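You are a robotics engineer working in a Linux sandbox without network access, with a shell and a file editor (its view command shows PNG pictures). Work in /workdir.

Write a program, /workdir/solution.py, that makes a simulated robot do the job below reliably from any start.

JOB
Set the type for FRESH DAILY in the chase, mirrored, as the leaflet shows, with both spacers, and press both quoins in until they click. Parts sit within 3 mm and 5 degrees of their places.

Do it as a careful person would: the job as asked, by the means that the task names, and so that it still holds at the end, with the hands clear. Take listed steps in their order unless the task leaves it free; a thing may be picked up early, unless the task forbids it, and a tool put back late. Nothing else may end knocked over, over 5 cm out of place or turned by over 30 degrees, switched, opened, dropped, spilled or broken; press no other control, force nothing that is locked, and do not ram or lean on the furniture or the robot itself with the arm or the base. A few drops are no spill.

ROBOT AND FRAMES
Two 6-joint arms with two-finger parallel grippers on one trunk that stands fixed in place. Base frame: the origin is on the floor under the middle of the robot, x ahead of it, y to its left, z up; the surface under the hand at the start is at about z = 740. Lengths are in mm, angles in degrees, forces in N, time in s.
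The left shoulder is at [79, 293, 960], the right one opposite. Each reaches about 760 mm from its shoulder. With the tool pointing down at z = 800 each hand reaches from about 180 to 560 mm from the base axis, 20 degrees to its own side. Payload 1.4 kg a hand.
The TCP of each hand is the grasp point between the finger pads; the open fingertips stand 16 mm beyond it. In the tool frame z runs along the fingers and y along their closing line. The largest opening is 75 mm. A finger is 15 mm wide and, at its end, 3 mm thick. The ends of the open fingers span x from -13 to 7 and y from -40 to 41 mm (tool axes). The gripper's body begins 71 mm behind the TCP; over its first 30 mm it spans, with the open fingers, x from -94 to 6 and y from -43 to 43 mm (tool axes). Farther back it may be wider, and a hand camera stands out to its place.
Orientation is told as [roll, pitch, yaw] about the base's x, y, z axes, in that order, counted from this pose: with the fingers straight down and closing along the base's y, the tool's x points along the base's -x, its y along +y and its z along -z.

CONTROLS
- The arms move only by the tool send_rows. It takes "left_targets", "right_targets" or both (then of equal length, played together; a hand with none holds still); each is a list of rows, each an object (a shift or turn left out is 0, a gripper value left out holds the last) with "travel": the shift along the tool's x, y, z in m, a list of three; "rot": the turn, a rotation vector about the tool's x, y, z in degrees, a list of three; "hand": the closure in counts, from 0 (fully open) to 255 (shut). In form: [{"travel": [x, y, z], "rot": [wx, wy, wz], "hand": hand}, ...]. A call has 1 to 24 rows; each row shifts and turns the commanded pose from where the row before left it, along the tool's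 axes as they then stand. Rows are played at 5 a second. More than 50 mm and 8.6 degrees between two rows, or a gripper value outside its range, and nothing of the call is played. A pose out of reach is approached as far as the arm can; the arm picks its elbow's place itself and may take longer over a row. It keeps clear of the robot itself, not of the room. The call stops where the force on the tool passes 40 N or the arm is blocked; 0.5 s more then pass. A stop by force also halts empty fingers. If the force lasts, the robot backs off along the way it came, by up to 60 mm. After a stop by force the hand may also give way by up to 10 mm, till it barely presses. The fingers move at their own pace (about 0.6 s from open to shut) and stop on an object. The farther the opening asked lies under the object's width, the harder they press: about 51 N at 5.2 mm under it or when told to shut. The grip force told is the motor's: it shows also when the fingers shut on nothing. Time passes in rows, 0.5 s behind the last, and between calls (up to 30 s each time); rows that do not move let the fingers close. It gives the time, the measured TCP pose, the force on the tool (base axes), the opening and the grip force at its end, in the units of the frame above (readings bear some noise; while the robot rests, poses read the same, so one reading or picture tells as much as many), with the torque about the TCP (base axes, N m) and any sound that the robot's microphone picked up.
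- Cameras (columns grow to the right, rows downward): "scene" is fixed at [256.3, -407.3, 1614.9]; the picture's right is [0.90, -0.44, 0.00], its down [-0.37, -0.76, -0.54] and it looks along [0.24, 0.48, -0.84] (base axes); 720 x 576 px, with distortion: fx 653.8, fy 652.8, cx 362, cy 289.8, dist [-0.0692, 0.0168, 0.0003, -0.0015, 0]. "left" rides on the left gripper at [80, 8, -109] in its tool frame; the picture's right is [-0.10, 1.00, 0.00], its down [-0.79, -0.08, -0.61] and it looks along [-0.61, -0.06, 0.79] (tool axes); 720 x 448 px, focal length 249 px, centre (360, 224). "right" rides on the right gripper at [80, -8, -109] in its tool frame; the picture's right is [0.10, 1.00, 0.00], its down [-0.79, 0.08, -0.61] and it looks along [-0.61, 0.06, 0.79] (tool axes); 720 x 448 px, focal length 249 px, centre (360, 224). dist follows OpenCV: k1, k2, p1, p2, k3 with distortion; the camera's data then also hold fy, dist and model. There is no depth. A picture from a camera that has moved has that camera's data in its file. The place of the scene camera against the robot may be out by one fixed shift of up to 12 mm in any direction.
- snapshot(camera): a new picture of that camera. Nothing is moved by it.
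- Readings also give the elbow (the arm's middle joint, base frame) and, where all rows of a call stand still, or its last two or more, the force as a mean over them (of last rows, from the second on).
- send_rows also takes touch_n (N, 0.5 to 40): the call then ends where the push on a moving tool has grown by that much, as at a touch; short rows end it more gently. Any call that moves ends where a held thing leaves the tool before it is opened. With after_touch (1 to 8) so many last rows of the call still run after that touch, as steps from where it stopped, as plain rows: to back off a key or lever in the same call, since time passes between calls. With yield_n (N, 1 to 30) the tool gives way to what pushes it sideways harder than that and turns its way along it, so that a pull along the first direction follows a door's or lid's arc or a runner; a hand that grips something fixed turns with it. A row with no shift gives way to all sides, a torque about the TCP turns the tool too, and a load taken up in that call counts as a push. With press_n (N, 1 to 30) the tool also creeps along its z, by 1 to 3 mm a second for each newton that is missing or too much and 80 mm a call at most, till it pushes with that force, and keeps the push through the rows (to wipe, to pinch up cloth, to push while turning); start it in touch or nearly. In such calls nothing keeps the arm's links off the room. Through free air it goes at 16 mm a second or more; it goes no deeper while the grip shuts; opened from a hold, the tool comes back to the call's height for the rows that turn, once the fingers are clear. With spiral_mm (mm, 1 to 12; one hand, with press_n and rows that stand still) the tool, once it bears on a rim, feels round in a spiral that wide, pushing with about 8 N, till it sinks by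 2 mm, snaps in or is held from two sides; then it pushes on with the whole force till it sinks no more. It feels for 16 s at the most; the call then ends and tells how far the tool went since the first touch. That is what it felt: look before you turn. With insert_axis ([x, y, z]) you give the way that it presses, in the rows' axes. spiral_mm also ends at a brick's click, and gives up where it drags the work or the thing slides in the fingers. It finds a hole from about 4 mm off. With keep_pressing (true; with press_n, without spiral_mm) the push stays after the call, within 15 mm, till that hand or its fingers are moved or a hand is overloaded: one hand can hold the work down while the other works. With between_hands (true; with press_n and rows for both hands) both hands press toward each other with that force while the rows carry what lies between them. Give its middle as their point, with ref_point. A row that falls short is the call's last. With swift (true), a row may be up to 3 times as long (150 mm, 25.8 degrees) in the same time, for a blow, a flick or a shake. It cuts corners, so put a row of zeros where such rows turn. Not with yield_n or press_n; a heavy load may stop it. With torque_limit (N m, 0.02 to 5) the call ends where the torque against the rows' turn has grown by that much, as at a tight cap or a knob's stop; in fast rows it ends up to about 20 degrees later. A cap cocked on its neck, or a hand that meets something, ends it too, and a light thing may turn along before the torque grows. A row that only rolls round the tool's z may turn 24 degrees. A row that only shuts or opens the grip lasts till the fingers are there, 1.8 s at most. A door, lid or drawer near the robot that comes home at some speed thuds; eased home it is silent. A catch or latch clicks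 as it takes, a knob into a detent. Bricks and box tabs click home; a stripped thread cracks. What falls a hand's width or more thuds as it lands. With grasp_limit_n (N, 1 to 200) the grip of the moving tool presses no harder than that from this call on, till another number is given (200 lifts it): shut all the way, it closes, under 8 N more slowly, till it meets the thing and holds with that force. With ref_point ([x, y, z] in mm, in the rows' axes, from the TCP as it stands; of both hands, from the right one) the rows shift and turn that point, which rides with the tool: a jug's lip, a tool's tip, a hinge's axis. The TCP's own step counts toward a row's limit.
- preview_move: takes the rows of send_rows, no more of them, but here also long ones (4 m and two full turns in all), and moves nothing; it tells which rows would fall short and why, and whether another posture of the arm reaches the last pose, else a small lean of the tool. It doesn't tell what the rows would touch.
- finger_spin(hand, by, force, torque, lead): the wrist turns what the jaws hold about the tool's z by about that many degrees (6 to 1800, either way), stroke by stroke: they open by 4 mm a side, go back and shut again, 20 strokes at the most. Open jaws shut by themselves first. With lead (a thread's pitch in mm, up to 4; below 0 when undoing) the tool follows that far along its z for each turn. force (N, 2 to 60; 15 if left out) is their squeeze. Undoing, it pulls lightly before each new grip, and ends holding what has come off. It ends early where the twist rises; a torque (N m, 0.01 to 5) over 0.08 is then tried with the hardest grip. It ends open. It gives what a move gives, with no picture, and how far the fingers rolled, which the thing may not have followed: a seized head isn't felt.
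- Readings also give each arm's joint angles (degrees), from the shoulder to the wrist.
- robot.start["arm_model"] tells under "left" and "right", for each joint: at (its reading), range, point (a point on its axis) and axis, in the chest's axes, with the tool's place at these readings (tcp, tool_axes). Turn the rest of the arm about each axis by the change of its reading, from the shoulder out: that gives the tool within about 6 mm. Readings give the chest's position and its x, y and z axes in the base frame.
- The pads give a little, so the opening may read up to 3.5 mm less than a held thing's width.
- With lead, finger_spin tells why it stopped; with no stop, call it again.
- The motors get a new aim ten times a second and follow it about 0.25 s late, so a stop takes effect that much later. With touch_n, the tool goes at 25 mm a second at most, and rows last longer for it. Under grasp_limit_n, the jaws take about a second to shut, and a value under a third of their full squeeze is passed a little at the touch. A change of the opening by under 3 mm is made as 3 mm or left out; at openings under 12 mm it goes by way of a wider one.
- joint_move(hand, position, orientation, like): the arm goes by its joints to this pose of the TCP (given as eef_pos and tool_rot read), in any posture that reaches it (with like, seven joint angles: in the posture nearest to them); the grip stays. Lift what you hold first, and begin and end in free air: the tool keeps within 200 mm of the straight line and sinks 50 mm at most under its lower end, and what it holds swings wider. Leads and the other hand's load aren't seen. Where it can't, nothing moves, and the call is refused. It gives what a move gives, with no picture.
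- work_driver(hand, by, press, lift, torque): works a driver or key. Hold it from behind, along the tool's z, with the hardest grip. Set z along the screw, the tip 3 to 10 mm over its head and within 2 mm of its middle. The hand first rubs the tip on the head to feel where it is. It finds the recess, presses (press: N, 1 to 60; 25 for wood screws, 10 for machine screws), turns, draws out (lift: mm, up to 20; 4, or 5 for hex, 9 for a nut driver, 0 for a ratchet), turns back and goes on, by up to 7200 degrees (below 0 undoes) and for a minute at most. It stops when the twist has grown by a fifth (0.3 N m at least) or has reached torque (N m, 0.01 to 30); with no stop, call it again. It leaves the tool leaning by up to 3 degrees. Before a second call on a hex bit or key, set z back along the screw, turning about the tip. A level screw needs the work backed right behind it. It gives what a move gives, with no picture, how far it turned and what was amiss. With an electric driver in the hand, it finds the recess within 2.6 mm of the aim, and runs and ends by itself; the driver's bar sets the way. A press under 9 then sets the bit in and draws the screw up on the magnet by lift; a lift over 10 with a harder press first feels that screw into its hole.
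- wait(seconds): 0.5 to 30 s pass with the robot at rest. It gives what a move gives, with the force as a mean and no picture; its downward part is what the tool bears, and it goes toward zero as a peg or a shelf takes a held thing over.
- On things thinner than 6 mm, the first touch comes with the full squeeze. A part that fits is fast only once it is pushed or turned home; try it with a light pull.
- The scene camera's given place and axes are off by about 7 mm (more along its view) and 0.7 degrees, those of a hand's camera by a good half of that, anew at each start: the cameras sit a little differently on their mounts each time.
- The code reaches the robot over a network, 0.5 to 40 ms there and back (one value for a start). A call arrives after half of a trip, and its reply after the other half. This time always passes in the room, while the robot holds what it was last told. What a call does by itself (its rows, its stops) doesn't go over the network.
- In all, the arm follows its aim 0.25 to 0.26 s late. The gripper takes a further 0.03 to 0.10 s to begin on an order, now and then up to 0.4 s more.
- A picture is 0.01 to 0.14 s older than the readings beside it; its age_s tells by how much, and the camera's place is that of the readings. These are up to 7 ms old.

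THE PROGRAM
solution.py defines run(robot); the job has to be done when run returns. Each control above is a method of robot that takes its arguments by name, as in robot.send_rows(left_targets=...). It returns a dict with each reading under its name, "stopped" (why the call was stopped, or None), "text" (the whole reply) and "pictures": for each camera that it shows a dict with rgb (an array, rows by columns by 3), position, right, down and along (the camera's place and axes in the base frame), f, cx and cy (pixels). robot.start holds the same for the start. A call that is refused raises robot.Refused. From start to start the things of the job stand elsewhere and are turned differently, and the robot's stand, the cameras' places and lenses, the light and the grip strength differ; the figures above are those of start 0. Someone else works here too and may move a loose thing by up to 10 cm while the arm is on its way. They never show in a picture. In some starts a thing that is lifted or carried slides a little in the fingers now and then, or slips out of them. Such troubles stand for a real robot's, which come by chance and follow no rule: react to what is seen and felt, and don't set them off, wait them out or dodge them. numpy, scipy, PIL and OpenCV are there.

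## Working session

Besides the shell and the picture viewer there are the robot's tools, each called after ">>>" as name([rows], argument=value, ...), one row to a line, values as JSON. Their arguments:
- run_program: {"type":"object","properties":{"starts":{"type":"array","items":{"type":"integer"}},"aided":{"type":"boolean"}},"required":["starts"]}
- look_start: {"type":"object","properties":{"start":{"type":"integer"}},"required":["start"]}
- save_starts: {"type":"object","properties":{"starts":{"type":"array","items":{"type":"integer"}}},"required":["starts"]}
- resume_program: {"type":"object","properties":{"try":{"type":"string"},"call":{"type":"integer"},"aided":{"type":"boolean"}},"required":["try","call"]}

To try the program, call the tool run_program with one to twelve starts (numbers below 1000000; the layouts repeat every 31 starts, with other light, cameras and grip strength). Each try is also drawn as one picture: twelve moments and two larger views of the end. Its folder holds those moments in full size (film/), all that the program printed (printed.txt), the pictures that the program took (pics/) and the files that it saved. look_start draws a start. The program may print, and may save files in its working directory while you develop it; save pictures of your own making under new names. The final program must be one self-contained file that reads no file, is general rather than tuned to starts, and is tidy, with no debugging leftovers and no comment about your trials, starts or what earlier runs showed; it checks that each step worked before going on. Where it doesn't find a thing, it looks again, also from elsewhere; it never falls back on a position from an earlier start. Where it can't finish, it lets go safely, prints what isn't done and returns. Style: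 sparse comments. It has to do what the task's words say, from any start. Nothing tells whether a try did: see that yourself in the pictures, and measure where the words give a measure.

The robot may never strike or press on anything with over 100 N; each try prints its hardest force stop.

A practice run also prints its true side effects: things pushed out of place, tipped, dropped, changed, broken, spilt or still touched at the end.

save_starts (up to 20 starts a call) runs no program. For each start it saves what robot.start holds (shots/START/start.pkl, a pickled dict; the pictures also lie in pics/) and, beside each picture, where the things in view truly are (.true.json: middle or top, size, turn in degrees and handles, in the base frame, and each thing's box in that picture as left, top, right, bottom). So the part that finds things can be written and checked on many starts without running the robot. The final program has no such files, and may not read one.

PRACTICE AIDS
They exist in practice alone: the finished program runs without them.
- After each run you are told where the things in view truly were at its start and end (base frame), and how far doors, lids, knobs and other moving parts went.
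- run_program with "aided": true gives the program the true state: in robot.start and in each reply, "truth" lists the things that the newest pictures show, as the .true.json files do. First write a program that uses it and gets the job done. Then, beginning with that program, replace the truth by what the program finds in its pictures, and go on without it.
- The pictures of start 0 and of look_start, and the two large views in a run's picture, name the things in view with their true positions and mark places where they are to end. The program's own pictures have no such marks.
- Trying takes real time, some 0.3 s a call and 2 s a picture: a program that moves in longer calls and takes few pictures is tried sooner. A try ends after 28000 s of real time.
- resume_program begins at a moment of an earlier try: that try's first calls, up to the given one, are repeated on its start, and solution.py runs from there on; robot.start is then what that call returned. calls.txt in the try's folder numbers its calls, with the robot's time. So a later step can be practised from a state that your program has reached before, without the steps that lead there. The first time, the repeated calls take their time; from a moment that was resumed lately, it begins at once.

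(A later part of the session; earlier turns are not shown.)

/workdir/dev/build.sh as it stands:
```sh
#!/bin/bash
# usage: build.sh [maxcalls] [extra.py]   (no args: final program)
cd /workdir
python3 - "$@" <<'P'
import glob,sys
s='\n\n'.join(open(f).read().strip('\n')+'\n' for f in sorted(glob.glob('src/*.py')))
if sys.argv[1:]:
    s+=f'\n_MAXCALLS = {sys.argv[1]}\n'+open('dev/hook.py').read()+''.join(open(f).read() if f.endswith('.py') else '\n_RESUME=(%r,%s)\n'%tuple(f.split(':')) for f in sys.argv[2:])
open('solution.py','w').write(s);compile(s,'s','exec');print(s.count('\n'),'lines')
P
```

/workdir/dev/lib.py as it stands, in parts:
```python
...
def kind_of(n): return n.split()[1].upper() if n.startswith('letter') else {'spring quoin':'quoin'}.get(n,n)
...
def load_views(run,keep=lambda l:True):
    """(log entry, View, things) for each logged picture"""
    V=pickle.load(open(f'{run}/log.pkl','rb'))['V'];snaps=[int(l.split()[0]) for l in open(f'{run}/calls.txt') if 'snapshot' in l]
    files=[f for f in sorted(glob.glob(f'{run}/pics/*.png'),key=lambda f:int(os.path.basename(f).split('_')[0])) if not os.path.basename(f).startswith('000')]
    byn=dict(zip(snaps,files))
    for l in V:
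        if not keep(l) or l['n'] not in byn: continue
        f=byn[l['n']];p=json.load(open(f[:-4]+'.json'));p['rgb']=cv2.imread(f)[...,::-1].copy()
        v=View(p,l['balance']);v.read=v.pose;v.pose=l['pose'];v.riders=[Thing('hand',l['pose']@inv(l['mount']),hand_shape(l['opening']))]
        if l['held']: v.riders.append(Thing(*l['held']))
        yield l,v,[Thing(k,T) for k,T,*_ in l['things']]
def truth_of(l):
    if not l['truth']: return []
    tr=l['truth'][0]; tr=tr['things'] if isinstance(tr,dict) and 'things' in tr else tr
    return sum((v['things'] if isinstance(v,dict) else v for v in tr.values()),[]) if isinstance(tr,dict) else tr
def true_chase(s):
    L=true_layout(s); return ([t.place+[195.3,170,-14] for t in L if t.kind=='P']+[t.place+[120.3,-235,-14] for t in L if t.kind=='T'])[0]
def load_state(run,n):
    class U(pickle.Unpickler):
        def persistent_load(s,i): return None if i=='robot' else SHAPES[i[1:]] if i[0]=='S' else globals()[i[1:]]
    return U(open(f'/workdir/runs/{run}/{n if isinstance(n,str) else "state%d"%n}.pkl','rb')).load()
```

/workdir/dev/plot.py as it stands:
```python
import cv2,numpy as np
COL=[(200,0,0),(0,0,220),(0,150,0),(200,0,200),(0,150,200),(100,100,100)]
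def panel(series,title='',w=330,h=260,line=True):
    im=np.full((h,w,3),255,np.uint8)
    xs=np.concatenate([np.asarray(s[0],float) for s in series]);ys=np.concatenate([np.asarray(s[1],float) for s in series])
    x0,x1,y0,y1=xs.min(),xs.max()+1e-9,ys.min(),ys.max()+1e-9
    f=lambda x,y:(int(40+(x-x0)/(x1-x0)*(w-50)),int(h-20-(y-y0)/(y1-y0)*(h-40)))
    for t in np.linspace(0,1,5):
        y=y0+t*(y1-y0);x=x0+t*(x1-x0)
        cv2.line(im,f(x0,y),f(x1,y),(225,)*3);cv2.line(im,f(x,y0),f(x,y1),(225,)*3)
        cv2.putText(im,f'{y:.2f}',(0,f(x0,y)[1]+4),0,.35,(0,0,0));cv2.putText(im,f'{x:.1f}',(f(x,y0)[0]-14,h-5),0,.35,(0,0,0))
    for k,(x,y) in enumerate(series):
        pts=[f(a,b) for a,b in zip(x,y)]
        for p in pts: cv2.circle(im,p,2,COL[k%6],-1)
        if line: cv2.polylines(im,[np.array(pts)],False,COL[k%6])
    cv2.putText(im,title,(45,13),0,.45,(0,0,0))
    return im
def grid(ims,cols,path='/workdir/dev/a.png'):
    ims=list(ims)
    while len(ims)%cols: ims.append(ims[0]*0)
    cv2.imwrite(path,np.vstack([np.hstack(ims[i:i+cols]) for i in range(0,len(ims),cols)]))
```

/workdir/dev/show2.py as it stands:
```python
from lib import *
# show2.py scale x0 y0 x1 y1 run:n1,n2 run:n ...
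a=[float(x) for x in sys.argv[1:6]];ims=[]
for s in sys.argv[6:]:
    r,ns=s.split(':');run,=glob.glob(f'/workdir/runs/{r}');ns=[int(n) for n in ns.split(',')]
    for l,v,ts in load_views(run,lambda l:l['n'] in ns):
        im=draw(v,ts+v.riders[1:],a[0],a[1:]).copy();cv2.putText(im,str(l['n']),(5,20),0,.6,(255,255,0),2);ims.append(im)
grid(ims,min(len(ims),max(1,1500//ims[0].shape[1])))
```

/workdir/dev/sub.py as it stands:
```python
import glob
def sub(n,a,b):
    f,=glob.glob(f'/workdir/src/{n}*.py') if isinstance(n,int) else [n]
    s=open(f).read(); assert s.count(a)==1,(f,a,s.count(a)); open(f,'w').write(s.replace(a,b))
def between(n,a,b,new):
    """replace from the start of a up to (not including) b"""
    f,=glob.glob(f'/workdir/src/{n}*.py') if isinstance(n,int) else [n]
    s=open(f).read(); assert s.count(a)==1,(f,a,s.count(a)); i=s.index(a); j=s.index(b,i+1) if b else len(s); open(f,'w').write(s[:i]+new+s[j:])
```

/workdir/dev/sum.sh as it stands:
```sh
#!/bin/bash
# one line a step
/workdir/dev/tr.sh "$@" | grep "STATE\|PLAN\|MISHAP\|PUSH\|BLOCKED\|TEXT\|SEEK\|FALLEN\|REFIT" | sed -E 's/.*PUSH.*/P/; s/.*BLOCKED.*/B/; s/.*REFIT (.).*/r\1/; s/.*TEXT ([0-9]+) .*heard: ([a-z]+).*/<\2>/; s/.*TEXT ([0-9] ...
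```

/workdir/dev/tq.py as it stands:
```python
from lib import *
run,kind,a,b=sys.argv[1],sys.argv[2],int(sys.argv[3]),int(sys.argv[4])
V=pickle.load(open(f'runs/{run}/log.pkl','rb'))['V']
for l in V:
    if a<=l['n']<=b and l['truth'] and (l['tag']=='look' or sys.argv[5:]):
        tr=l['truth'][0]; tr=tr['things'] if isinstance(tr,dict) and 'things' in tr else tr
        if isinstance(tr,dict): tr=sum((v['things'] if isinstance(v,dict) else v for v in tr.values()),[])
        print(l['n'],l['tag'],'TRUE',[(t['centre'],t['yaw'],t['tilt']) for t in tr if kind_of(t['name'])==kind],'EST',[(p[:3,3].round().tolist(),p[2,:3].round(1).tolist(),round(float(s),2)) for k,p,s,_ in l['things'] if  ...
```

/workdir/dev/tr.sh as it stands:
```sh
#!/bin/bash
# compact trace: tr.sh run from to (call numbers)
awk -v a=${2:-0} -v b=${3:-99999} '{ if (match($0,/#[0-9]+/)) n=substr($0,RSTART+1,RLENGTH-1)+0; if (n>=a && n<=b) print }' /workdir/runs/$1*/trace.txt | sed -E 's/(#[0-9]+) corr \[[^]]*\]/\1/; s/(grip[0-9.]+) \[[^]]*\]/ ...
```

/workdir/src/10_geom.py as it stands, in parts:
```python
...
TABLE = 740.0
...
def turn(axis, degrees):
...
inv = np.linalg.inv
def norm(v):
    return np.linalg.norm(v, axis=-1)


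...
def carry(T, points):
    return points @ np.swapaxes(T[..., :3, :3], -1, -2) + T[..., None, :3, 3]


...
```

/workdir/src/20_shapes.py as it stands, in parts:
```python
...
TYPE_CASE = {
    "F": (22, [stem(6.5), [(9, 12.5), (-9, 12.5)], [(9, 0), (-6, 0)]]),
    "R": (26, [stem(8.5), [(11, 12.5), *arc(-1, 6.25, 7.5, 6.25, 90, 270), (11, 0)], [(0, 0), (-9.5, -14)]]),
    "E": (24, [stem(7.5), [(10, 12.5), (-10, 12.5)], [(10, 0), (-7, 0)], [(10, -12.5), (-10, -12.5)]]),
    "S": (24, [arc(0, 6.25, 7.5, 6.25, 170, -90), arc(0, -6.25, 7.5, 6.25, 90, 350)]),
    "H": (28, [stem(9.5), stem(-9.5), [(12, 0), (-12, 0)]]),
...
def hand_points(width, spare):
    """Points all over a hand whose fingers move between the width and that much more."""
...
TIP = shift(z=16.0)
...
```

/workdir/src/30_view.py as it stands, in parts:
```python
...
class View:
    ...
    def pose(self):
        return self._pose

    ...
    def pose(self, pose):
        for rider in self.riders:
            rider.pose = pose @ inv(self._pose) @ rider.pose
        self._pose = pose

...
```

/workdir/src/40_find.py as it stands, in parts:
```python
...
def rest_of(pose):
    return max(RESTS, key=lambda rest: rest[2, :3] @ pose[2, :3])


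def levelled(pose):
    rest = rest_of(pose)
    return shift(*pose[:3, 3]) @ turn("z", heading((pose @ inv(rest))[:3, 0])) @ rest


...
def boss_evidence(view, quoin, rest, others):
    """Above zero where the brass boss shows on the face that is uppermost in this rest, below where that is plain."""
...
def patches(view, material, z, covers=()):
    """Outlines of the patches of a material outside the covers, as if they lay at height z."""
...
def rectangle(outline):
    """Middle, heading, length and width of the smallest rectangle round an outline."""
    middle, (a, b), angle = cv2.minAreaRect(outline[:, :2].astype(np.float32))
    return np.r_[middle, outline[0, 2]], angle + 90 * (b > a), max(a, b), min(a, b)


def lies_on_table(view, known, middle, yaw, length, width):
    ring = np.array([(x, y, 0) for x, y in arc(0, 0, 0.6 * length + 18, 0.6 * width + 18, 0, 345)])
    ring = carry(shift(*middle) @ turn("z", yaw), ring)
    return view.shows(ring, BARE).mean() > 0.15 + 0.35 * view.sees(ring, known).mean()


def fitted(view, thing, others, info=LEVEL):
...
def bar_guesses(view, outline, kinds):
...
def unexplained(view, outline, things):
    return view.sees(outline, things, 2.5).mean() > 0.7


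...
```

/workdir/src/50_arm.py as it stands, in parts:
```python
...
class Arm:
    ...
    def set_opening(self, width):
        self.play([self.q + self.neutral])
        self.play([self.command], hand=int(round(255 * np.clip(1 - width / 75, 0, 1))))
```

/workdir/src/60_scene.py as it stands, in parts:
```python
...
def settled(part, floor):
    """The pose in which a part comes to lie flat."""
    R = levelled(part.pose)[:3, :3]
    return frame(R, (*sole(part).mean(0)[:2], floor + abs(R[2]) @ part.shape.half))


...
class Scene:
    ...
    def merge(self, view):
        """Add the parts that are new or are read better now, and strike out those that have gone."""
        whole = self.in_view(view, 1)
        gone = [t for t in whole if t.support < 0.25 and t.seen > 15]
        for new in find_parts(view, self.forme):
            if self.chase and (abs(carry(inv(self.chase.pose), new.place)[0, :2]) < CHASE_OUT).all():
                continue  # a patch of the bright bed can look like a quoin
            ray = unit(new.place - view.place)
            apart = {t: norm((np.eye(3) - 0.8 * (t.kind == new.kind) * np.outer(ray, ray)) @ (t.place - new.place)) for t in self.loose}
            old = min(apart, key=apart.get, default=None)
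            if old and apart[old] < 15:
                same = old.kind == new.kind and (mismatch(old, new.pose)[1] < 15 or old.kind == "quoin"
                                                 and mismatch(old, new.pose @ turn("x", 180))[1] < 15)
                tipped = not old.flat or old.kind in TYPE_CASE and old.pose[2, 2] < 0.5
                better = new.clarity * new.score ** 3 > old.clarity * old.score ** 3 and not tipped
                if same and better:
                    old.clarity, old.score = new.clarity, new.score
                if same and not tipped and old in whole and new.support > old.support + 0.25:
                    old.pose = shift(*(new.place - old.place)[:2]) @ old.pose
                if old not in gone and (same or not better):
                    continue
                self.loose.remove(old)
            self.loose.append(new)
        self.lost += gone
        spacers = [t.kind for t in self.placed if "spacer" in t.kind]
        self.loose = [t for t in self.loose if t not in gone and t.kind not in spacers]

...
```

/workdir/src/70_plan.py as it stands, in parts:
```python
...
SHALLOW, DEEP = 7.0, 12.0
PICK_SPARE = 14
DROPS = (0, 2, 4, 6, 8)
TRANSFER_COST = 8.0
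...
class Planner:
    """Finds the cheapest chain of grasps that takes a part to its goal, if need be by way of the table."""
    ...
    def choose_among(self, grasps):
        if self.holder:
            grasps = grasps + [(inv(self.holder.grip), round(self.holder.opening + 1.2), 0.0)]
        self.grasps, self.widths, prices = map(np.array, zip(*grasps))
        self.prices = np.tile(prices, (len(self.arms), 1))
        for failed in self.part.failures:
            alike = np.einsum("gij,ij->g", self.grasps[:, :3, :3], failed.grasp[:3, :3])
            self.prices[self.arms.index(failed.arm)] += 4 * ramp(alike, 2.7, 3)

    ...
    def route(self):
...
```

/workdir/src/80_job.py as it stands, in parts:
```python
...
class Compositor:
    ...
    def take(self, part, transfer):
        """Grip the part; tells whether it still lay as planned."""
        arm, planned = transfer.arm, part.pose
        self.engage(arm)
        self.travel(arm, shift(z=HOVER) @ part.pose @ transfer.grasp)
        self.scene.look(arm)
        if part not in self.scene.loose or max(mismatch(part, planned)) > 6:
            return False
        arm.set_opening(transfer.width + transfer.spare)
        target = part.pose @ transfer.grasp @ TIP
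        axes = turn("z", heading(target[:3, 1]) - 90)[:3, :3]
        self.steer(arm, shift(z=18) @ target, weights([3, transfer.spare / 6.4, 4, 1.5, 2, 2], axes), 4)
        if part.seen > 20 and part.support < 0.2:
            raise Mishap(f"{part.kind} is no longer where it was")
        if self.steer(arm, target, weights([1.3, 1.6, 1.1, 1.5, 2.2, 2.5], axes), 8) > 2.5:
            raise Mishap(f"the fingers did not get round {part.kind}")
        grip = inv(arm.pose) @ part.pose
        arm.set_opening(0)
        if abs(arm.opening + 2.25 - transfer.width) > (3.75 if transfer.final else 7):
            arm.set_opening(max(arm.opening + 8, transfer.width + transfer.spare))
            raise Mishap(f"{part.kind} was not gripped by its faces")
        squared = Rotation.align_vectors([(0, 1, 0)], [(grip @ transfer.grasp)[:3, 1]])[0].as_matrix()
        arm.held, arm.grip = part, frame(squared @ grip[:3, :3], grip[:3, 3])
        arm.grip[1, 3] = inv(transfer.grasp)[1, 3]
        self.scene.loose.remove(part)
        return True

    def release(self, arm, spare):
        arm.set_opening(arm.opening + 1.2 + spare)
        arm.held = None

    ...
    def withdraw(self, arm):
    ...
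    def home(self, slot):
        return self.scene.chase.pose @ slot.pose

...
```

```bash
cd /workdir; for r in 57 34 51; do W=150 dev/sum.sh 030_start$r | grep -v '^[0-9]* [A-Z] [lr]w[^!]*$'; done
```

```text
2 
22 short spacer rw14 20>20 510,-15>593,-90 SEEK-SEAT s True 
68 long spacer lw18 -20>-20/12 439,-30>595,-17 B B B B !! step long spacer would not go in 
204 long spacer lw18 -22/12>-23/12 594,-17>595,-17 SEEK-SEAT l True 
228 ASIDE H rw30 48>48 683,-64>680,-190 
275 ASIDE Y lw36 48>48 699,77>450,-60 
305 P rs rl 
513 P rs rS 
609 P rl 
915 quoin rw38 41>-37/12 466,-174>450,-130 ; rw18 27>27 450,-130>616,-107 
943 quoin rw18 27>27 453,-132>616,-107 P P P P P P <snap> P rs 
1007 P 
1024 P rA 
1041 quoin lw38 41>-37/12 477,147>390,280 ; lw38 -30>48/12 390,280>380,0 ; rw38 -20>-20 380,0>569,-106 !! step quoin is no longer where it was 
1053 P rS rA 
1073 quoin lw38 41>-37/12 476,150>390,280 ; lw38 -30>48/12 390,280>380,0 ; rw38 -20>-20 380,0>569,-106 !! step quoin is no longer where it was 
1085 P rR rE rS rA rI 
1111 quoin lw18 0>0 477,150>450,130 ; lw38 41>-37/12 450,130>390,280 ; lw38 -30>48/12 390,280>380,0 ; rw38 -20>-20 380,0>569,-106 !! step quoin is no 
1123 
1123 quoin lw38 41>-37/12 476,140>390,280 ; lw38 -30>48/12 390,280>380,0 ; rw38 -20>-20 380,0>569,-106 
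1126 
1126 quoin lw24 0>0 476,145>450,130 ; rw38 41>-37/12 450,130>380,-270 ; rw38 -20>-20 380,-270>569,-106 
1129 quoin lw38 41>-37/12 476,140>390,280 ; lw38 -30>48/12 390,280>380,0 ; rw38 -20>-20 380,0>569,-106 
1132 
1132 quoin lw24 0>0 476,145>450,130 ; rw38 41>-37/12 450,130>380,-270 ; rw38 -20>-20 380,-270>569,-106 
1159 quoin rw38 41>-37/12 449,127>380,-270 ; rw38 41>-37/12 380,-270>380,-270 ; rw38 -20>-20 380,-270>569,-106 !! step the fingers did not get round q
1187 quoin lw38 -30>48/12 448,122>390,280 ; lw38 -30>48/12 390,280>380,0 ; rw38 -20>-20 380,0>569,-106 !! step quoin has shifted in the fingers 
1207 ASIDE quoin lw38 47/30>-13 389,282>390,280 
1221 quoin lw38 41>-37/12 393,280>390,280 ; lw38 -30>48/12 390,280>380,0 ; rw38 -20>-20 380,0>569,-106 !! track the picture does not show what it shou
1236 P rS rA 
1254 quoin lw38 41>-37/12 391,281>390,280 ; lw38 -30>48/12 390,280>380,0 ; rw38 -20>-20 380,0>569,-106 !! track the picture does not show what it shou
1270 P rE rS rA 
1294 quoin lw38 -30>48/12 388,284>390,280 ; lw38 -30>48/12 390,280>380,0 ; rw38 -20>-20 380,0>569,-106 
1323 quoin lw38 -30>48/12 389,280>380,0 ; rw38 -20>-20 380,0>569,-106 
1326 quoin lw38 10>10 380,275>380,0 ; rw38 -20>-20 380,0>569,-106 
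1357 quoin rw38 -20>-20 382,-2>569,-106 P P <snap> P rs 
1406

2 
22 short spacer rw14 20>20 409,-47>591,-88 SEEK-SEAT s True 
66 P 
87 long spacer rw18 0>0 416,-153>400,-100 ; lw18 -20>-20/12 400,-100>591,-14 
110 long spacer lw18 -20>-20/12 399,-101>591,-14 B B B B B B B B !! step long spacer would not go in 
258 long spacer lw18 -23/14>-23/12 594,-16>591,-14 B B B B B B B B B !! step long spacer would not go in 
400 ASIDE long spacer lw18 -24/14>-25 593,-16>480,340 
412 long spacer lw18 -20>-20/12 482,341>591,-14 rl SEEK-SEAT l True 
582 
666 P rs 
714 P rl 
732 
802 A lw36 48>48 684,234>450,130 ; lw30 41>41 450,130>563,-38 !! track the picture does not show what it should 
1021 P rs rL 
1040 P rE rS rA 
1143 quoin rw38 41>-37/12 496,-75>440,-130 ; rw18 34>34 440,-130>614,-104 
1172 quoin rw18 34>34 437,-122>614,-104 P P P <snap> P rs rE 
1226 quoin rw38 41>-37/12 519,-152>450,-130 ; rw18 27>27 450,-130>568,-104 
1252 quoin rw18 27>27 446,-125>568,-104 P P P P <snap> P rE 
1323

2 
22 short spacer rw14 20>20 442,-10>573,-73 SEEK-SEAT s True 
73 long spacer rw18 -20>-20/12 483,-161>570,- B SEEK-SEAT l True 
148 ASIDE quoin rw44 48>48 661,-66>450,-130 !! step quoin is no longer where it was 
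159 ASIDE quoin rw42 48>48 659,-68>640,-160 <181 stopped in row 8 (rhand): the held thing lthe tool; the comma> !! play stopped in row 8 (rhand): the 
188 SEEK quoin [658.5 -111.9 814] FALLEN 197 None 
407 
410 
474 P rs 
530 P rE rS 
551 ASIDE quoin rw38 48>48 652,-63>650,-170 
819 P rs rE rS 
840 P rE rS rA 
931 P rE 
951 quoin rw24 0>0 495,-277>490,-260 ; rw38 41>-37/12 490,-260>490,-260 ; rw18 34>34 490,-260>597,-88 
974 quoin rw38 41>-37/12 488,-260>480,-250 ; rw18 34>34 480,-250>597,-88 
1022 quoin rw18 34>34 485,-250>597,-88 P P <snap> P rR 
1077 quoin rw38 41>-37/12 647,-166>450,-130 ; rw18 27>27 450,-130>551,-90 
1109 quoin rw18 27>27 450,-127>551,-90 P P P <snap> P rR rE rA rI 
1162 rS rA
```

```bash
cd /workdir; cat > dev/tside.py <<'P'
from lib import *
c=load_state('030_start54',44)
for kind,slot in (('short spacer',0),('long spacer',1)):
    part=next(t for t in c.scene.loose if t.kind==kind)
    part.pose=part.pose@turn('x',90);part.pose=settled(part,TABLE)
    t0=time.time();p=Planner(c.scene,c.arms,part,c.home(c.slots[slot]));r=p.route()
    print(kind,len(p.rests),time.time()-t0,','.join(map(describe,r,[part.pose]+[levelled(t.put) for t in r])))
    for t in r: print(t.put[:3,3],t.put[2,:3],(t.grasp@TIP)[:3,3],'hand low',carry(t.put@t.grasp,hand_points(t.width,14))[:,2].min(),(t.put@t.grasp)[2,:3])
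P
python3 dev/tside.py; grep -l "spacer.*/40" runs/*/trace.txt; grep -h "spacer.*/40" runs/*/trace.txt | cut -c1-250 | head
```

```text
short spacer 2 0.3036665916442871 l13:-30>60/40,r14:20
[400.    30.   777.72] [-0.64  0.    0.77] [-24.44   0.7   -0.  ] hand low 761.0920973576724 [-0.56  0.77 -0.32]
[586.73 -77.31 754.45] [-0. -0.  1.] [-30.07   0.     0.4 ] hand low 752.9658549271636 [-0.34 -0.   -0.94]
long spacer 2 0.05755424499511719 r18:70>-20/8
[586.24  -4.16 755.64] [-0.14  0.    0.99] [ 0.   26.57  0.4 ] hand low 751.6013557605539 [ 0.34  0.14 -0.93]
runs/022_start18/trace.txt
runs/023_start3/trace.txt
runs/024_start1/trace.txt
runs/024_start3/trace.txt
runs/025_start3/trace.txt
runs/026_start12/trace.txt
runs/027_start15/trace.txt
runs/030_start51/trace.txt
runs/030_start54/trace.txt
  REFIT short spacer 0.39/40 [  0.4 -53.4  -0. ] [ -0.  -53.4   0. ]
  REFIT short spacer 0.19/40 [ -1.  -53.5  -0.3] [ -0.9 -53.4  -0.1]
  REFIT short spacer 0.40/40 [ -0.5 -53.9   0.2] [ -0.  -53.4   0. ]
  REFIT long spacer 0.50/40 [-0.2 18.6  0.6] [-0.5 18.7  0.2]
  REFIT short spacer 0.39/40 [ -1.9 -54.   -1.1] [ -1.9 -54.   -1. ]
  REFIT short spacer 0.42/40 [  1.  -52.9   0.4] [  1.1 -52.8   0.4]
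  REFIT short spacer 0.49/40 [ -1.2 -53.8   0. ] [ -1.2 -53.9  -0.2]
  REFIT short spacer 0.75/40 [ -0.7 -52.4   0.2] [ -0.8 -53.1   0.1]
  REFIT short spacer 0.33/40 [ -0.2 -53.5   0.3] [ -0.2 -53.4   0.4]
  REFIT short spacer 0.87/40 [ -0.4 -54.    0. ] [ -0.4 -54.    0. ]
```

```bash
cd /workdir; python3 - <<'P'
import sys; sys.path.insert(0,'dev')
from sub import *
sub(60,'tipped = not old.flat or old.kind in TYPE_CASE and old.pose[2, 2] < 0.5','tipped = not old.flat or old.kind in (*TYPE_CASE, "short spacer") and old.pose[2, 2] < 0.5')
sub(80,'''        squared = Rotation.align_vectors(''','''        # The short spacer is a millimetre wider than high: only the fingers can tell whether it lies on its side.
        if part.kind == "short spacer" and transfer.width == (14 if arm.opening + PAD_GIVE < 13.5 else 13):
            part.pose = part.pose @ turn("x", 90)
            arm.set_opening(transfer.width + transfer.spare)
            self.withdraw(arm)
            return False
        squared = Rotation.align_vectors(''')
sub(80,'arm.opening + 1.2 + spare','arm.opening + PAD_GIVE + spare')
sub(70,'self.holder.opening + 1.2','self.holder.opening + PAD_GIVE')
sub(70,'PICK_SPARE = 14\n','PICK_SPARE, PAD_GIVE = 14, 1.2\n')
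P
sed -i "s/turn('x',90);/turn('xy'[slot],90);/" dev/tside.py; python3 dev/tside.py; bash dev/build.sh 230 030_start54:44
```

```text
short spacer 2 0.31327104568481445 l13:-30>60/40,r14:20
[400.    30.   777.72] [-0.64  0.    0.77] [-24.44   0.7   -0.  ] hand low 761.0920973576724 [-0.56  0.77 -0.32]
[586.73 -77.31 754.45] [-0. -0.  1.] [-30.07   0.     0.4 ] hand low 752.9658549271636 [-0.34 -0.   -0.94]
long spacer 2 0.3696939945220947 r13:41>-49/40,r18:27/12
[ 610.   -220.    787.04] [ 0.   -0.64  0.77] [ -0.54 -27.82  -0.  ] hand low 759.2407233768188 [ 0.49 -0.77 -0.42]
[586.24  -4.16 756.18] [ 0.21 -0.    0.98] [ -0.   -29.58   1.  ] hand low 750.8295868031579 [-0.44 -0.21 -0.87]
2235 lines
```

>>> resume_program(try="030_start54", call=44, aided=true)

```text
start 54: the program ran to its end; ended at 218 s after 186 calls; force stops 0; side effects: type stick is still touched; picture: runs/031_start54/film.png
truly, at the start (base frame, mm): letter f block middle [432.0, -79.0, 754.0], turned 28.0 degrees; letter r block middle [659.0, 93.0, 754.0], turned -109.0 degrees; letter e block middle [676.0, -85.0, 754.0], turned -20.0 degrees; letter s block middle [541.0, 225.0, 754.0], turned 28.0 degrees; letter h block middle [362.0, 128.0, 754.0], turned 159.0 degrees; letter d block middle [473.0, 109.0, 754.0], turned 29.0 degrees; letter a block middle [394.0, 253.0, 754.0], turned -151.0 degrees; letter i block middle [653.0, -243.0, 754.0], turned 98.0 degrees; letter l block middle [492.0, -98.0, 754.0], turned -85.0 degrees; letter y block middle [619.0, 194.0, 754.0], turned -97.0 degrees; long spacer middle [502.0, -195.0, 746.0], turned -10.0 degrees; short spacer middle [381.0, 21.0, 746.0], turned 141.0 degrees; spring quoin middle [522.0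, -263.0, 749.0], turned -147.0 degrees; spring quoin middle [351.0, -146.0, 749.0], turned -85.0 degrees; letter t block middle [470.0, 207.0, 754.0], turned -96.0 degrees; letter p block middle [395.0, -198.0, 754.0], turned -90.0 degrees
truly, at the end (base frame, mm): letter f block middle [432.0, -79.0, 754.0], turned 28.0 degrees; letter r block middle [659.0, 93.0, 754.0], turned -109.0 degrees; letter e block middle [676.0, -85.0, 754.0], turned -20.0 degrees; letter s block middle [541.0, 225.0, 754.0], turned 28.0 degrees; letter h block middle [362.0, 128.0, 754.0], turned 159.0 degrees; letter a block middle [394.0, 253.0, 754.0], turned -151.0 degrees; letter i block middle [653.0, -243.0, 754.0], turned 98.0 degrees; letter l block middle [492.0, -98.0, 754.0], turned -85.0 degrees; letter y block middle [619.0, 194.0, 754.0], turned -97.0 degrees; long spacer middle [502.0, -195.0, 746.0], turned -10.0 degrees; short spacer middle [577.0, -83.0, 767.0], turned 90.0 degrees; spring quoin middle [522.0, -263.0, 749.0], turned -147.0 degrees; spring quoin middle [351.0, -147.0, 749.0], turned -85.0 degrees; letter p block middle [395.0, -198.0, 754.0], turned -90.0 degrees; leaflet middle [845.0, 65.0, 873.0], turned -101.0 degrees; letter t block middle [470.0, 207.0, 754.0], turned -96.0 degrees
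stopped by limit
cpu 8
```

```bash
cd /workdir; W=190 dev/sum.sh 031_start54; python3 dev/tq.py 031_start54 "short spacer" 20 230 | cut -c1-150; head -3 runs/031_start54/calls.txt; ls runs/031_start54/pics | head -4
```

```text
44 short spacer rw14 20>20 405,-11>586,-77 
63 short spacer lw13 -30>60/40 407,-12>400,30 ; rw14 20>20 400,30>586,-77 
95 short spacer rw14 20>20 407,43>586,-77 B B B B B
47 look TRUE [([409.0, -15.0, 747.0], -46.0, 90)] EST [([406.0, -11.0, 746.0], [0.0, -0.0, 1.0], 0.77)]
63 look TRUE [([410.0, -15.0, 747.0], 125.0, 90)] EST [([407.0, -12.0, 746.0], [0.0, 1.0, -0.0], 0.84)]
68 look TRUE [([410.0, -15.0, 747.0], 125.0, 90)] EST [([405.0, -12.0, 746.0], [0.0, 1.0, 0.0], 0.74)]
85 look TRUE [([403.0, 33.0, 815.0], 150.0, 39)] EST []
95 look TRUE [([398.0, 16.0, 746.0], 151.0, 0)] EST [([407.0, 43.0, 746.0], [-0.0, 0.0, 1.0], 0.55)]
99 look TRUE [([398.0, 16.0, 746.0], 151.0, 0)] EST [([408.0, 43.0, 746.0], [-0.0, 0.0, 1.0], 0.0), ([395.0, 18.0, 746.0], [0.0, 0.0, 1.0], 0.82)]
113 look TRUE [([561.0, -80.0, 796.0], 90.0, 1)] EST [([395.0, 18.0, 746.0], [0.0, 0.0, 1.0], 0.81)]
1 0.8 s joint_move
2 1.5 s joint_move
3 4.6 s send_rows
054_right.json
054_right.png
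058_right.json
058_right.png
```

```bash
cd /workdir; python3 dev/tq.py 030_start57 quoin 1040 1330 | sed -E 's/\(\[613[^)]*\),? ?//; s/\(\[61[5-7][^)]*\),? ?//; s/\.0//g' | cut -c1-130 | awk 'length>45'; python3 dev/show2.py 1.5 230 70 480 250 030_start57:1044,1049,1076,1081,1114,1119,1126,1129,1164,1169,1175,1183,1224,1228,1230,1261
```

```text
1041 look TRUE [([468, 149, 749], 121, 90), ] EST [([478, 147, 750], [0, 0, -1], 0.48)]
1045 look TRUE [([468, 149, 749], 121, 90), ] EST [([476, 150, 750], [-0, 0, -1], 0.42)]
1053 look TRUE [([468, 149, 749], 121, 90), ] EST [([477, 151, 750], [-0, 0, -1], 0.42)]
1059 look TRUE [([468, 149, 749], 121, 90), ] EST [([477, 151, 750], [-0, 0, -1], 0.42)]
1073 look TRUE [([468, 149, 749], 121, 90), ] EST [([477, 151, 750], [-0, 0, -1], 0.42)]
1077 look TRUE [([468, 149, 749], 121, 90), ] EST [([477, 151, 750], [-0, 0, -1], 0.42)]
1085 look TRUE [([468, 149, 749], 121, 90), ] EST [([477, 151, 750], [-0, 0, -1], 0.42)]
1091 look TRUE [([468, 149, 749], 121, 90), ] EST [([477, 151, 750], [-0, 0, -1], 0.42)]
1111 look TRUE [([468, 149, 749], 121, 90), ] EST [([477, 151, 750], [-0, 0, -1], 0.42)]
1115 look TRUE [([468, 149, 749], 121, 90), ] EST [([477, 151, 750], [-0, 0, -1], 0.28)]
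1123 look TRUE [([468, 149, 749], 121, 90), ] EST [([477, 140, 750], [-0, -0, -1], 0.72)]
1126 look TRUE [([468, 149, 749], 121, 90), ] EST [([477, 146, 749], [0, 1, 0], 0.57)]
1129 look TRUE [([468, 149, 749], 121, 90), ] EST [([477, 141, 750], [-0, -0, -1], 0.68)]
1132 look TRUE [([468, 149, 749], 121, 90), ] EST [([477, 146, 749], [0, 1, 0], 0.57)]
1135 look TRUE [([468, 149, 749], 121, 90), ] EST [([477, 144, 749], [0, 1, 0], 0.62)]
1147 look TRUE [([443, 135, 793], -74, 90), ] EST []
1159 look TRUE [([444, 134, 749], 61, 90), ] EST [([450, 127, 751], [0, 0, -1], 0.48)]
1163 look TRUE [([444, 134, 749], 61, 90), ] EST [([449, 124, 750], [0, -0, -1], 0.41)]
1187 look TRUE [([444, 134, 749], 61, 90), ] EST [([449, 123, 750], [0, -0, -1], 0.41)]
1192 look TRUE [([444, 134, 749], 61, 90), ] EST [([450, 126, 750], [0, -0, -1], 0.5)]
1203 look TRUE [([370, 284, 786], -149, 13), ] EST []
1207 look TRUE [([370, 284, 817], -149, 13), ] EST []
1209 look TRUE [([381, 282, 800], -180, 72), ] EST []
1221 look TRUE [([382, 283, 749], -180, 90), ] EST [([394, 280, 752], [0, 0, -1], 0.58)]
1224 look TRUE [([382, 283, 749], -180, 90), ] EST [([392, 281, 752], [-0, 0, -1], 0.4)]
1236 look TRUE [([382, 283, 749], -180, 90), ] EST [([391, 282, 752], [0, 0, -1], 0.4)]
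1242 look TRUE [([382, 283, 749], -180, 90), ] EST [([391, 282, 752], [0, 0, -1], 0.4)]
1254 look TRUE [([382, 283, 749], -180, 90), ] EST [([391, 282, 752], [0, 0, -1], 0.4)]
1258 look TRUE [([382, 283, 749], -180, 90), ] EST [([389, 283, 752], [0, 0, -1], 0.4)]
1270 look TRUE [([382, 283, 749], -180, 90), ] EST [([388, 284, 752], [0, 0, -1], 0.41)]
1276 look TRUE [([382, 283, 749], -180, 90), ] EST [([388, 284, 752], [0, 0, -1], 0.41)]
1294 look TRUE [([382, 283, 749], -180, 90), ] EST [([388, 284, 752], [0, 0, -1], 0.41)]
1298 look TRUE [([382, 283, 749], -180, 90), ] EST [([389, 282, 752], [0, 0, -1], 0.64)]
1311 look TRUE [([365, 283, 792], -148, 15), ] EST []
1323 look TRUE [([369, 279, 752], -149, 0), ] EST [([390, 280, 749], [-0, -1, -0], 0.73)]
1326 look TRUE [([369, 279, 752], -149, 0), ] EST [([380, 276, 752], [0, 0, 1], 0.85)]
1329 look TRUE [([369, 279, 752], -149, 0), ] EST [([382, 276, 752], [0, 0, 1], 0.82)]
```

View /workdir/dev/a.png

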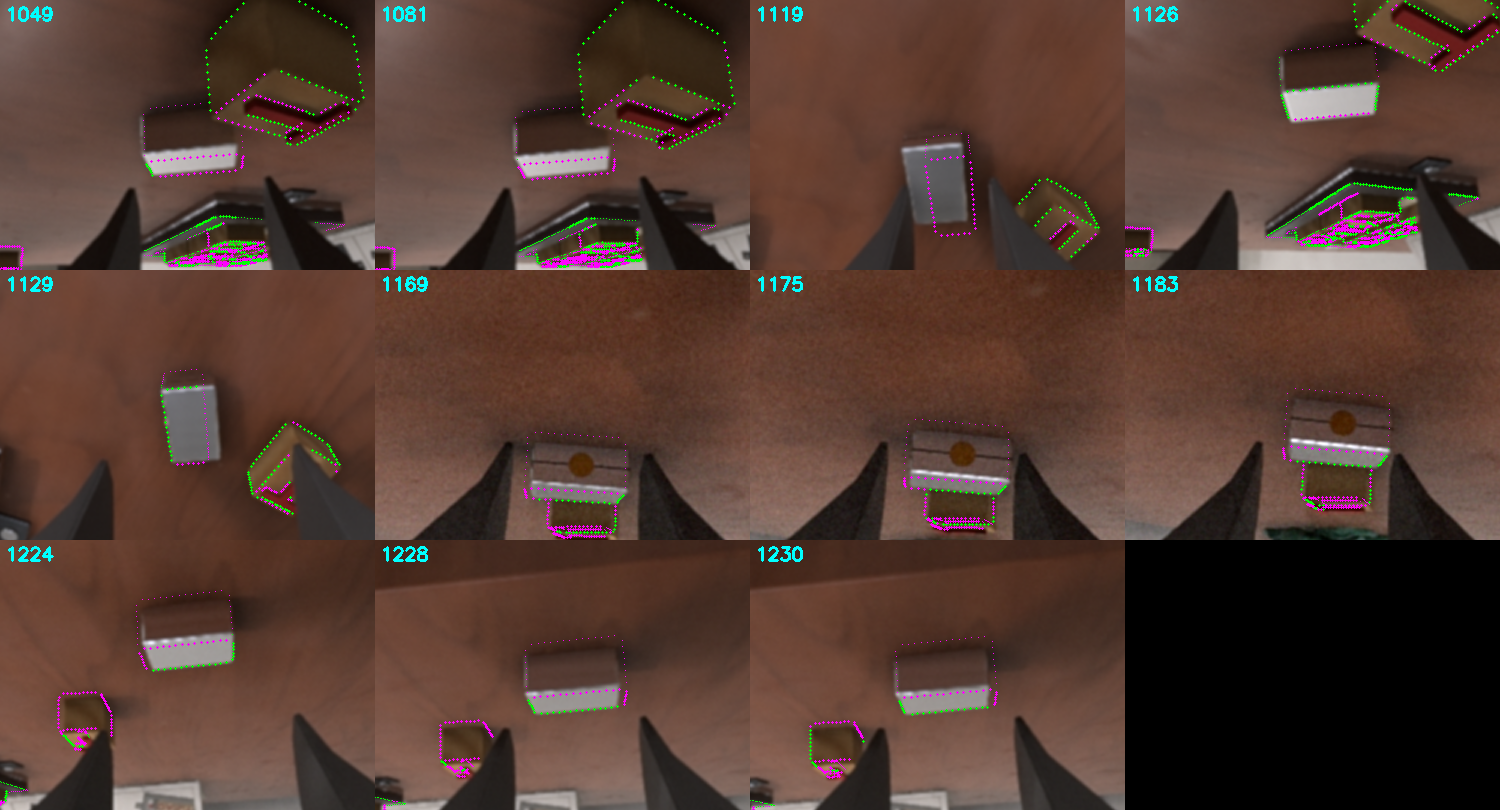

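```bash
cd /workdir; cat > dev/tqrest.py <<'P'
from lib import *
import lib
rows=[]
for run in sorted(glob.glob('runs/0[23][790]*'))[int(sys.argv[1])::2]:
    if not os.path.exists(run+'/log.pkl') or run<'runs/027': continue
    c=true_chase(int(run.split('start')[1]))
    for l,v,ts in load_views(run,lambda l:l['tag']=='look' and l['nforme'] and l['truth'] and (l['n']%2 or l['n']>700)):
        tq=[t for t in truth_of(l) if kind_of(t['name'])=='quoin' and t['centre'][2]<755]
        if not tq: continue
        known=ts[:l['nforme']]
        for o in patches(v,BRIGHT,TABLE+15):
            box=rectangle(o)
            if not(18<box[2]<165 and box[3]<45 and unexplained(v,o,known) and lies_on_table(v,known,*box)): continue
            p=carry(inv(ts[0].pose),box[0])[0]+c
            t=min(tq,key=lambda t:norm(t['centre'][:2]-p[:2]))
            if norm(t['centre'][:2]-p[:2])>30: continue
            g=[]
            for th in bar_guesses(v,o,('quoin',)):
                fitted(v,th,known);r=int(abs(th.pose[2,:3])[::-1].argmax())
                g.append((r,th.support,float(boss_evidence(v,th,rest_of(th.pose),known)),th.clarity))
            rows.append((run,l['n'],t['tilt'],g))
pickle.dump(rows,open(f'/tmp/qrest{sys.argv[1]}.pkl','wb'))
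P
python3 dev/tqrest.py 0 & python3 dev/tqrest.py 1; wait; cat > /tmp/e.py <<'P'
import pickle,collections,numpy as np
rows=sum((pickle.load(open(f'/tmp/qrest{i}.pkl','rb')) for i in (0,1)),[])
ramp=lambda x,a,b:np.clip((x-a)/(b-a),0,1)
for pen,z,o in ((0,0,-.5),(.3,0,-.5),(.4,0,-.5),(.4,.3,-.3),(.4,1,0),(.5,1,0),(.5,1,-.5)):
    C=collections.Counter()
    for run,n,tilt,g in rows:
        s=[(sup*(1-pen*ramp(e,z,o) if r==0 else 1-.5*ramp(e,0,1)-.2*(r==2)),r) for r,sup,e,cl in g]
        b=max(s,default=(0,0));C[(round(tilt/90),b[1] if b[0]>(.5 if b[1]==2 else .3) else -1,bool(g and g[0][3]>.9))]+=1
    print(pen,z,o,sorted(C.items()))
print([ [round(e,1) for r,_,e,_ in g if r==0] for run,n,tilt,g in rows if tilt<45])
P
python3 /tmp/e.py
```

```text
0 0 -0.5 [((0, -1, False), 2), ((0, 0, False), 6), ((0, 0, True), 61), ((0, 1, False), 1), ((1, -1, False), 11), ((1, -1, True), 1), ((1, 0, False), 1), ((1, 0, True), 10), ((1, 1, False), 122), ((1, 1, True), 213), ((2, 0, True), 2)]
0.3 0 -0.5 [((0, -1, False), 2), ((0, -1, True), 1), ((0, 0, False), 6), ((0, 0, True), 60), ((0, 1, False), 1), ((1, -1, False), 11), ((1, -1, True), 2), ((1, 0, True), 2), ((1, 1, False), 123), ((1, 1, True), 220), ((2, 0, True), 2)]
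0.4 0 -0.5 [((0, -1, False), 2), ((0, -1, True), 1), ((0, 0, False), 6), ((0, 0, True), 59), ((0, 1, False), 1), ((0, 1, True), 1), ((1, -1, False), 11), ((1, -1, True), 2), ((1, 0, True), 1), ((1, 1, False), 123), ((1, 1, True), 221), ((2, 0, True), 2)]
0.4 0.3 -0.3 [((0, -1, False), 2), ((0, -1, True), 1), ((0, 0, False), 6), ((0, 0, True), 59), ((0, 1, False), 1), ((0, 1, True), 1), ((1, -1, False), 11), ((1, -1, True), 2), ((1, 0, True), 1), ((1, 1, False), 123), ((1, 1, True), 221), ((2, 0, True), 2)]
0.4 1 0 [((0, -1, False), 2), ((0, -1, True), 1), ((0, 0, False), 6), ((0, 0, True), 59), ((0, 1, False), 1), ((0, 1, True), 1), ((1, -1, False), 11), ((1, -1, True), 2), ((1, 0, True), 1), ((1, 1, False), 123), ((1, 1, True), 221), ((2, 0, True), 2)]
0.5 1 0 [((0, -1, False), 2), ((0, -1, True), 1), ((0, 0, False), 6), ((0, 0, True), 59), ((0, 1, False), 1), ((0, 1, True), 1), ((1, -1, False), 11), ((1, -1, True), 2), ((1, 1, False), 123), ((1, 1, True), 222), ((2, 1, True), 2)]
0.5 1 -0.5 [((0, -1, False), 2), ((0, -1, True), 1), ((0, 0, False), 6), ((0, 0, True), 59), ((0, 1, False), 1), ((0, 1, True), 1), ((1, -1, False), 11), ((1, -1, True), 2), ((1, 1, False), 123), ((1, 1, True), 222), ((2, 1, True), 2)]
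[[2.0], [2.0], [2.0], [2.0], [2.0], [2.0], [2.0], [2.0], [2.0], [1.8], [2.0], [2.0], [2.0], [2.0], [2.0], [2.0], [2.0], [2.0], [2.0], [2.0], [2.0], [2.0], [2.0], [2.0], [2.0], [1.1], [2.0], [2.0], [2.0], [2.0], [2.0], [2.0], [2.0], [2.0], [2.0], [2.0], [2.0], [1.0], [2.0], [-0.7], [2.0], [2.0], [2.0], [-0.7], [2.0], [2.0], [], [], [2.0], [1.5], [2.0], [2.0], [2.0], [2.0], [2.0], [2.0], [2.0], [2.0], [2.0], [2.0], [2.0], [2.0], [2.0], [2.0], [2.0], [-0.7], [2.0], [2.0], [2.0], [2.0]]
```

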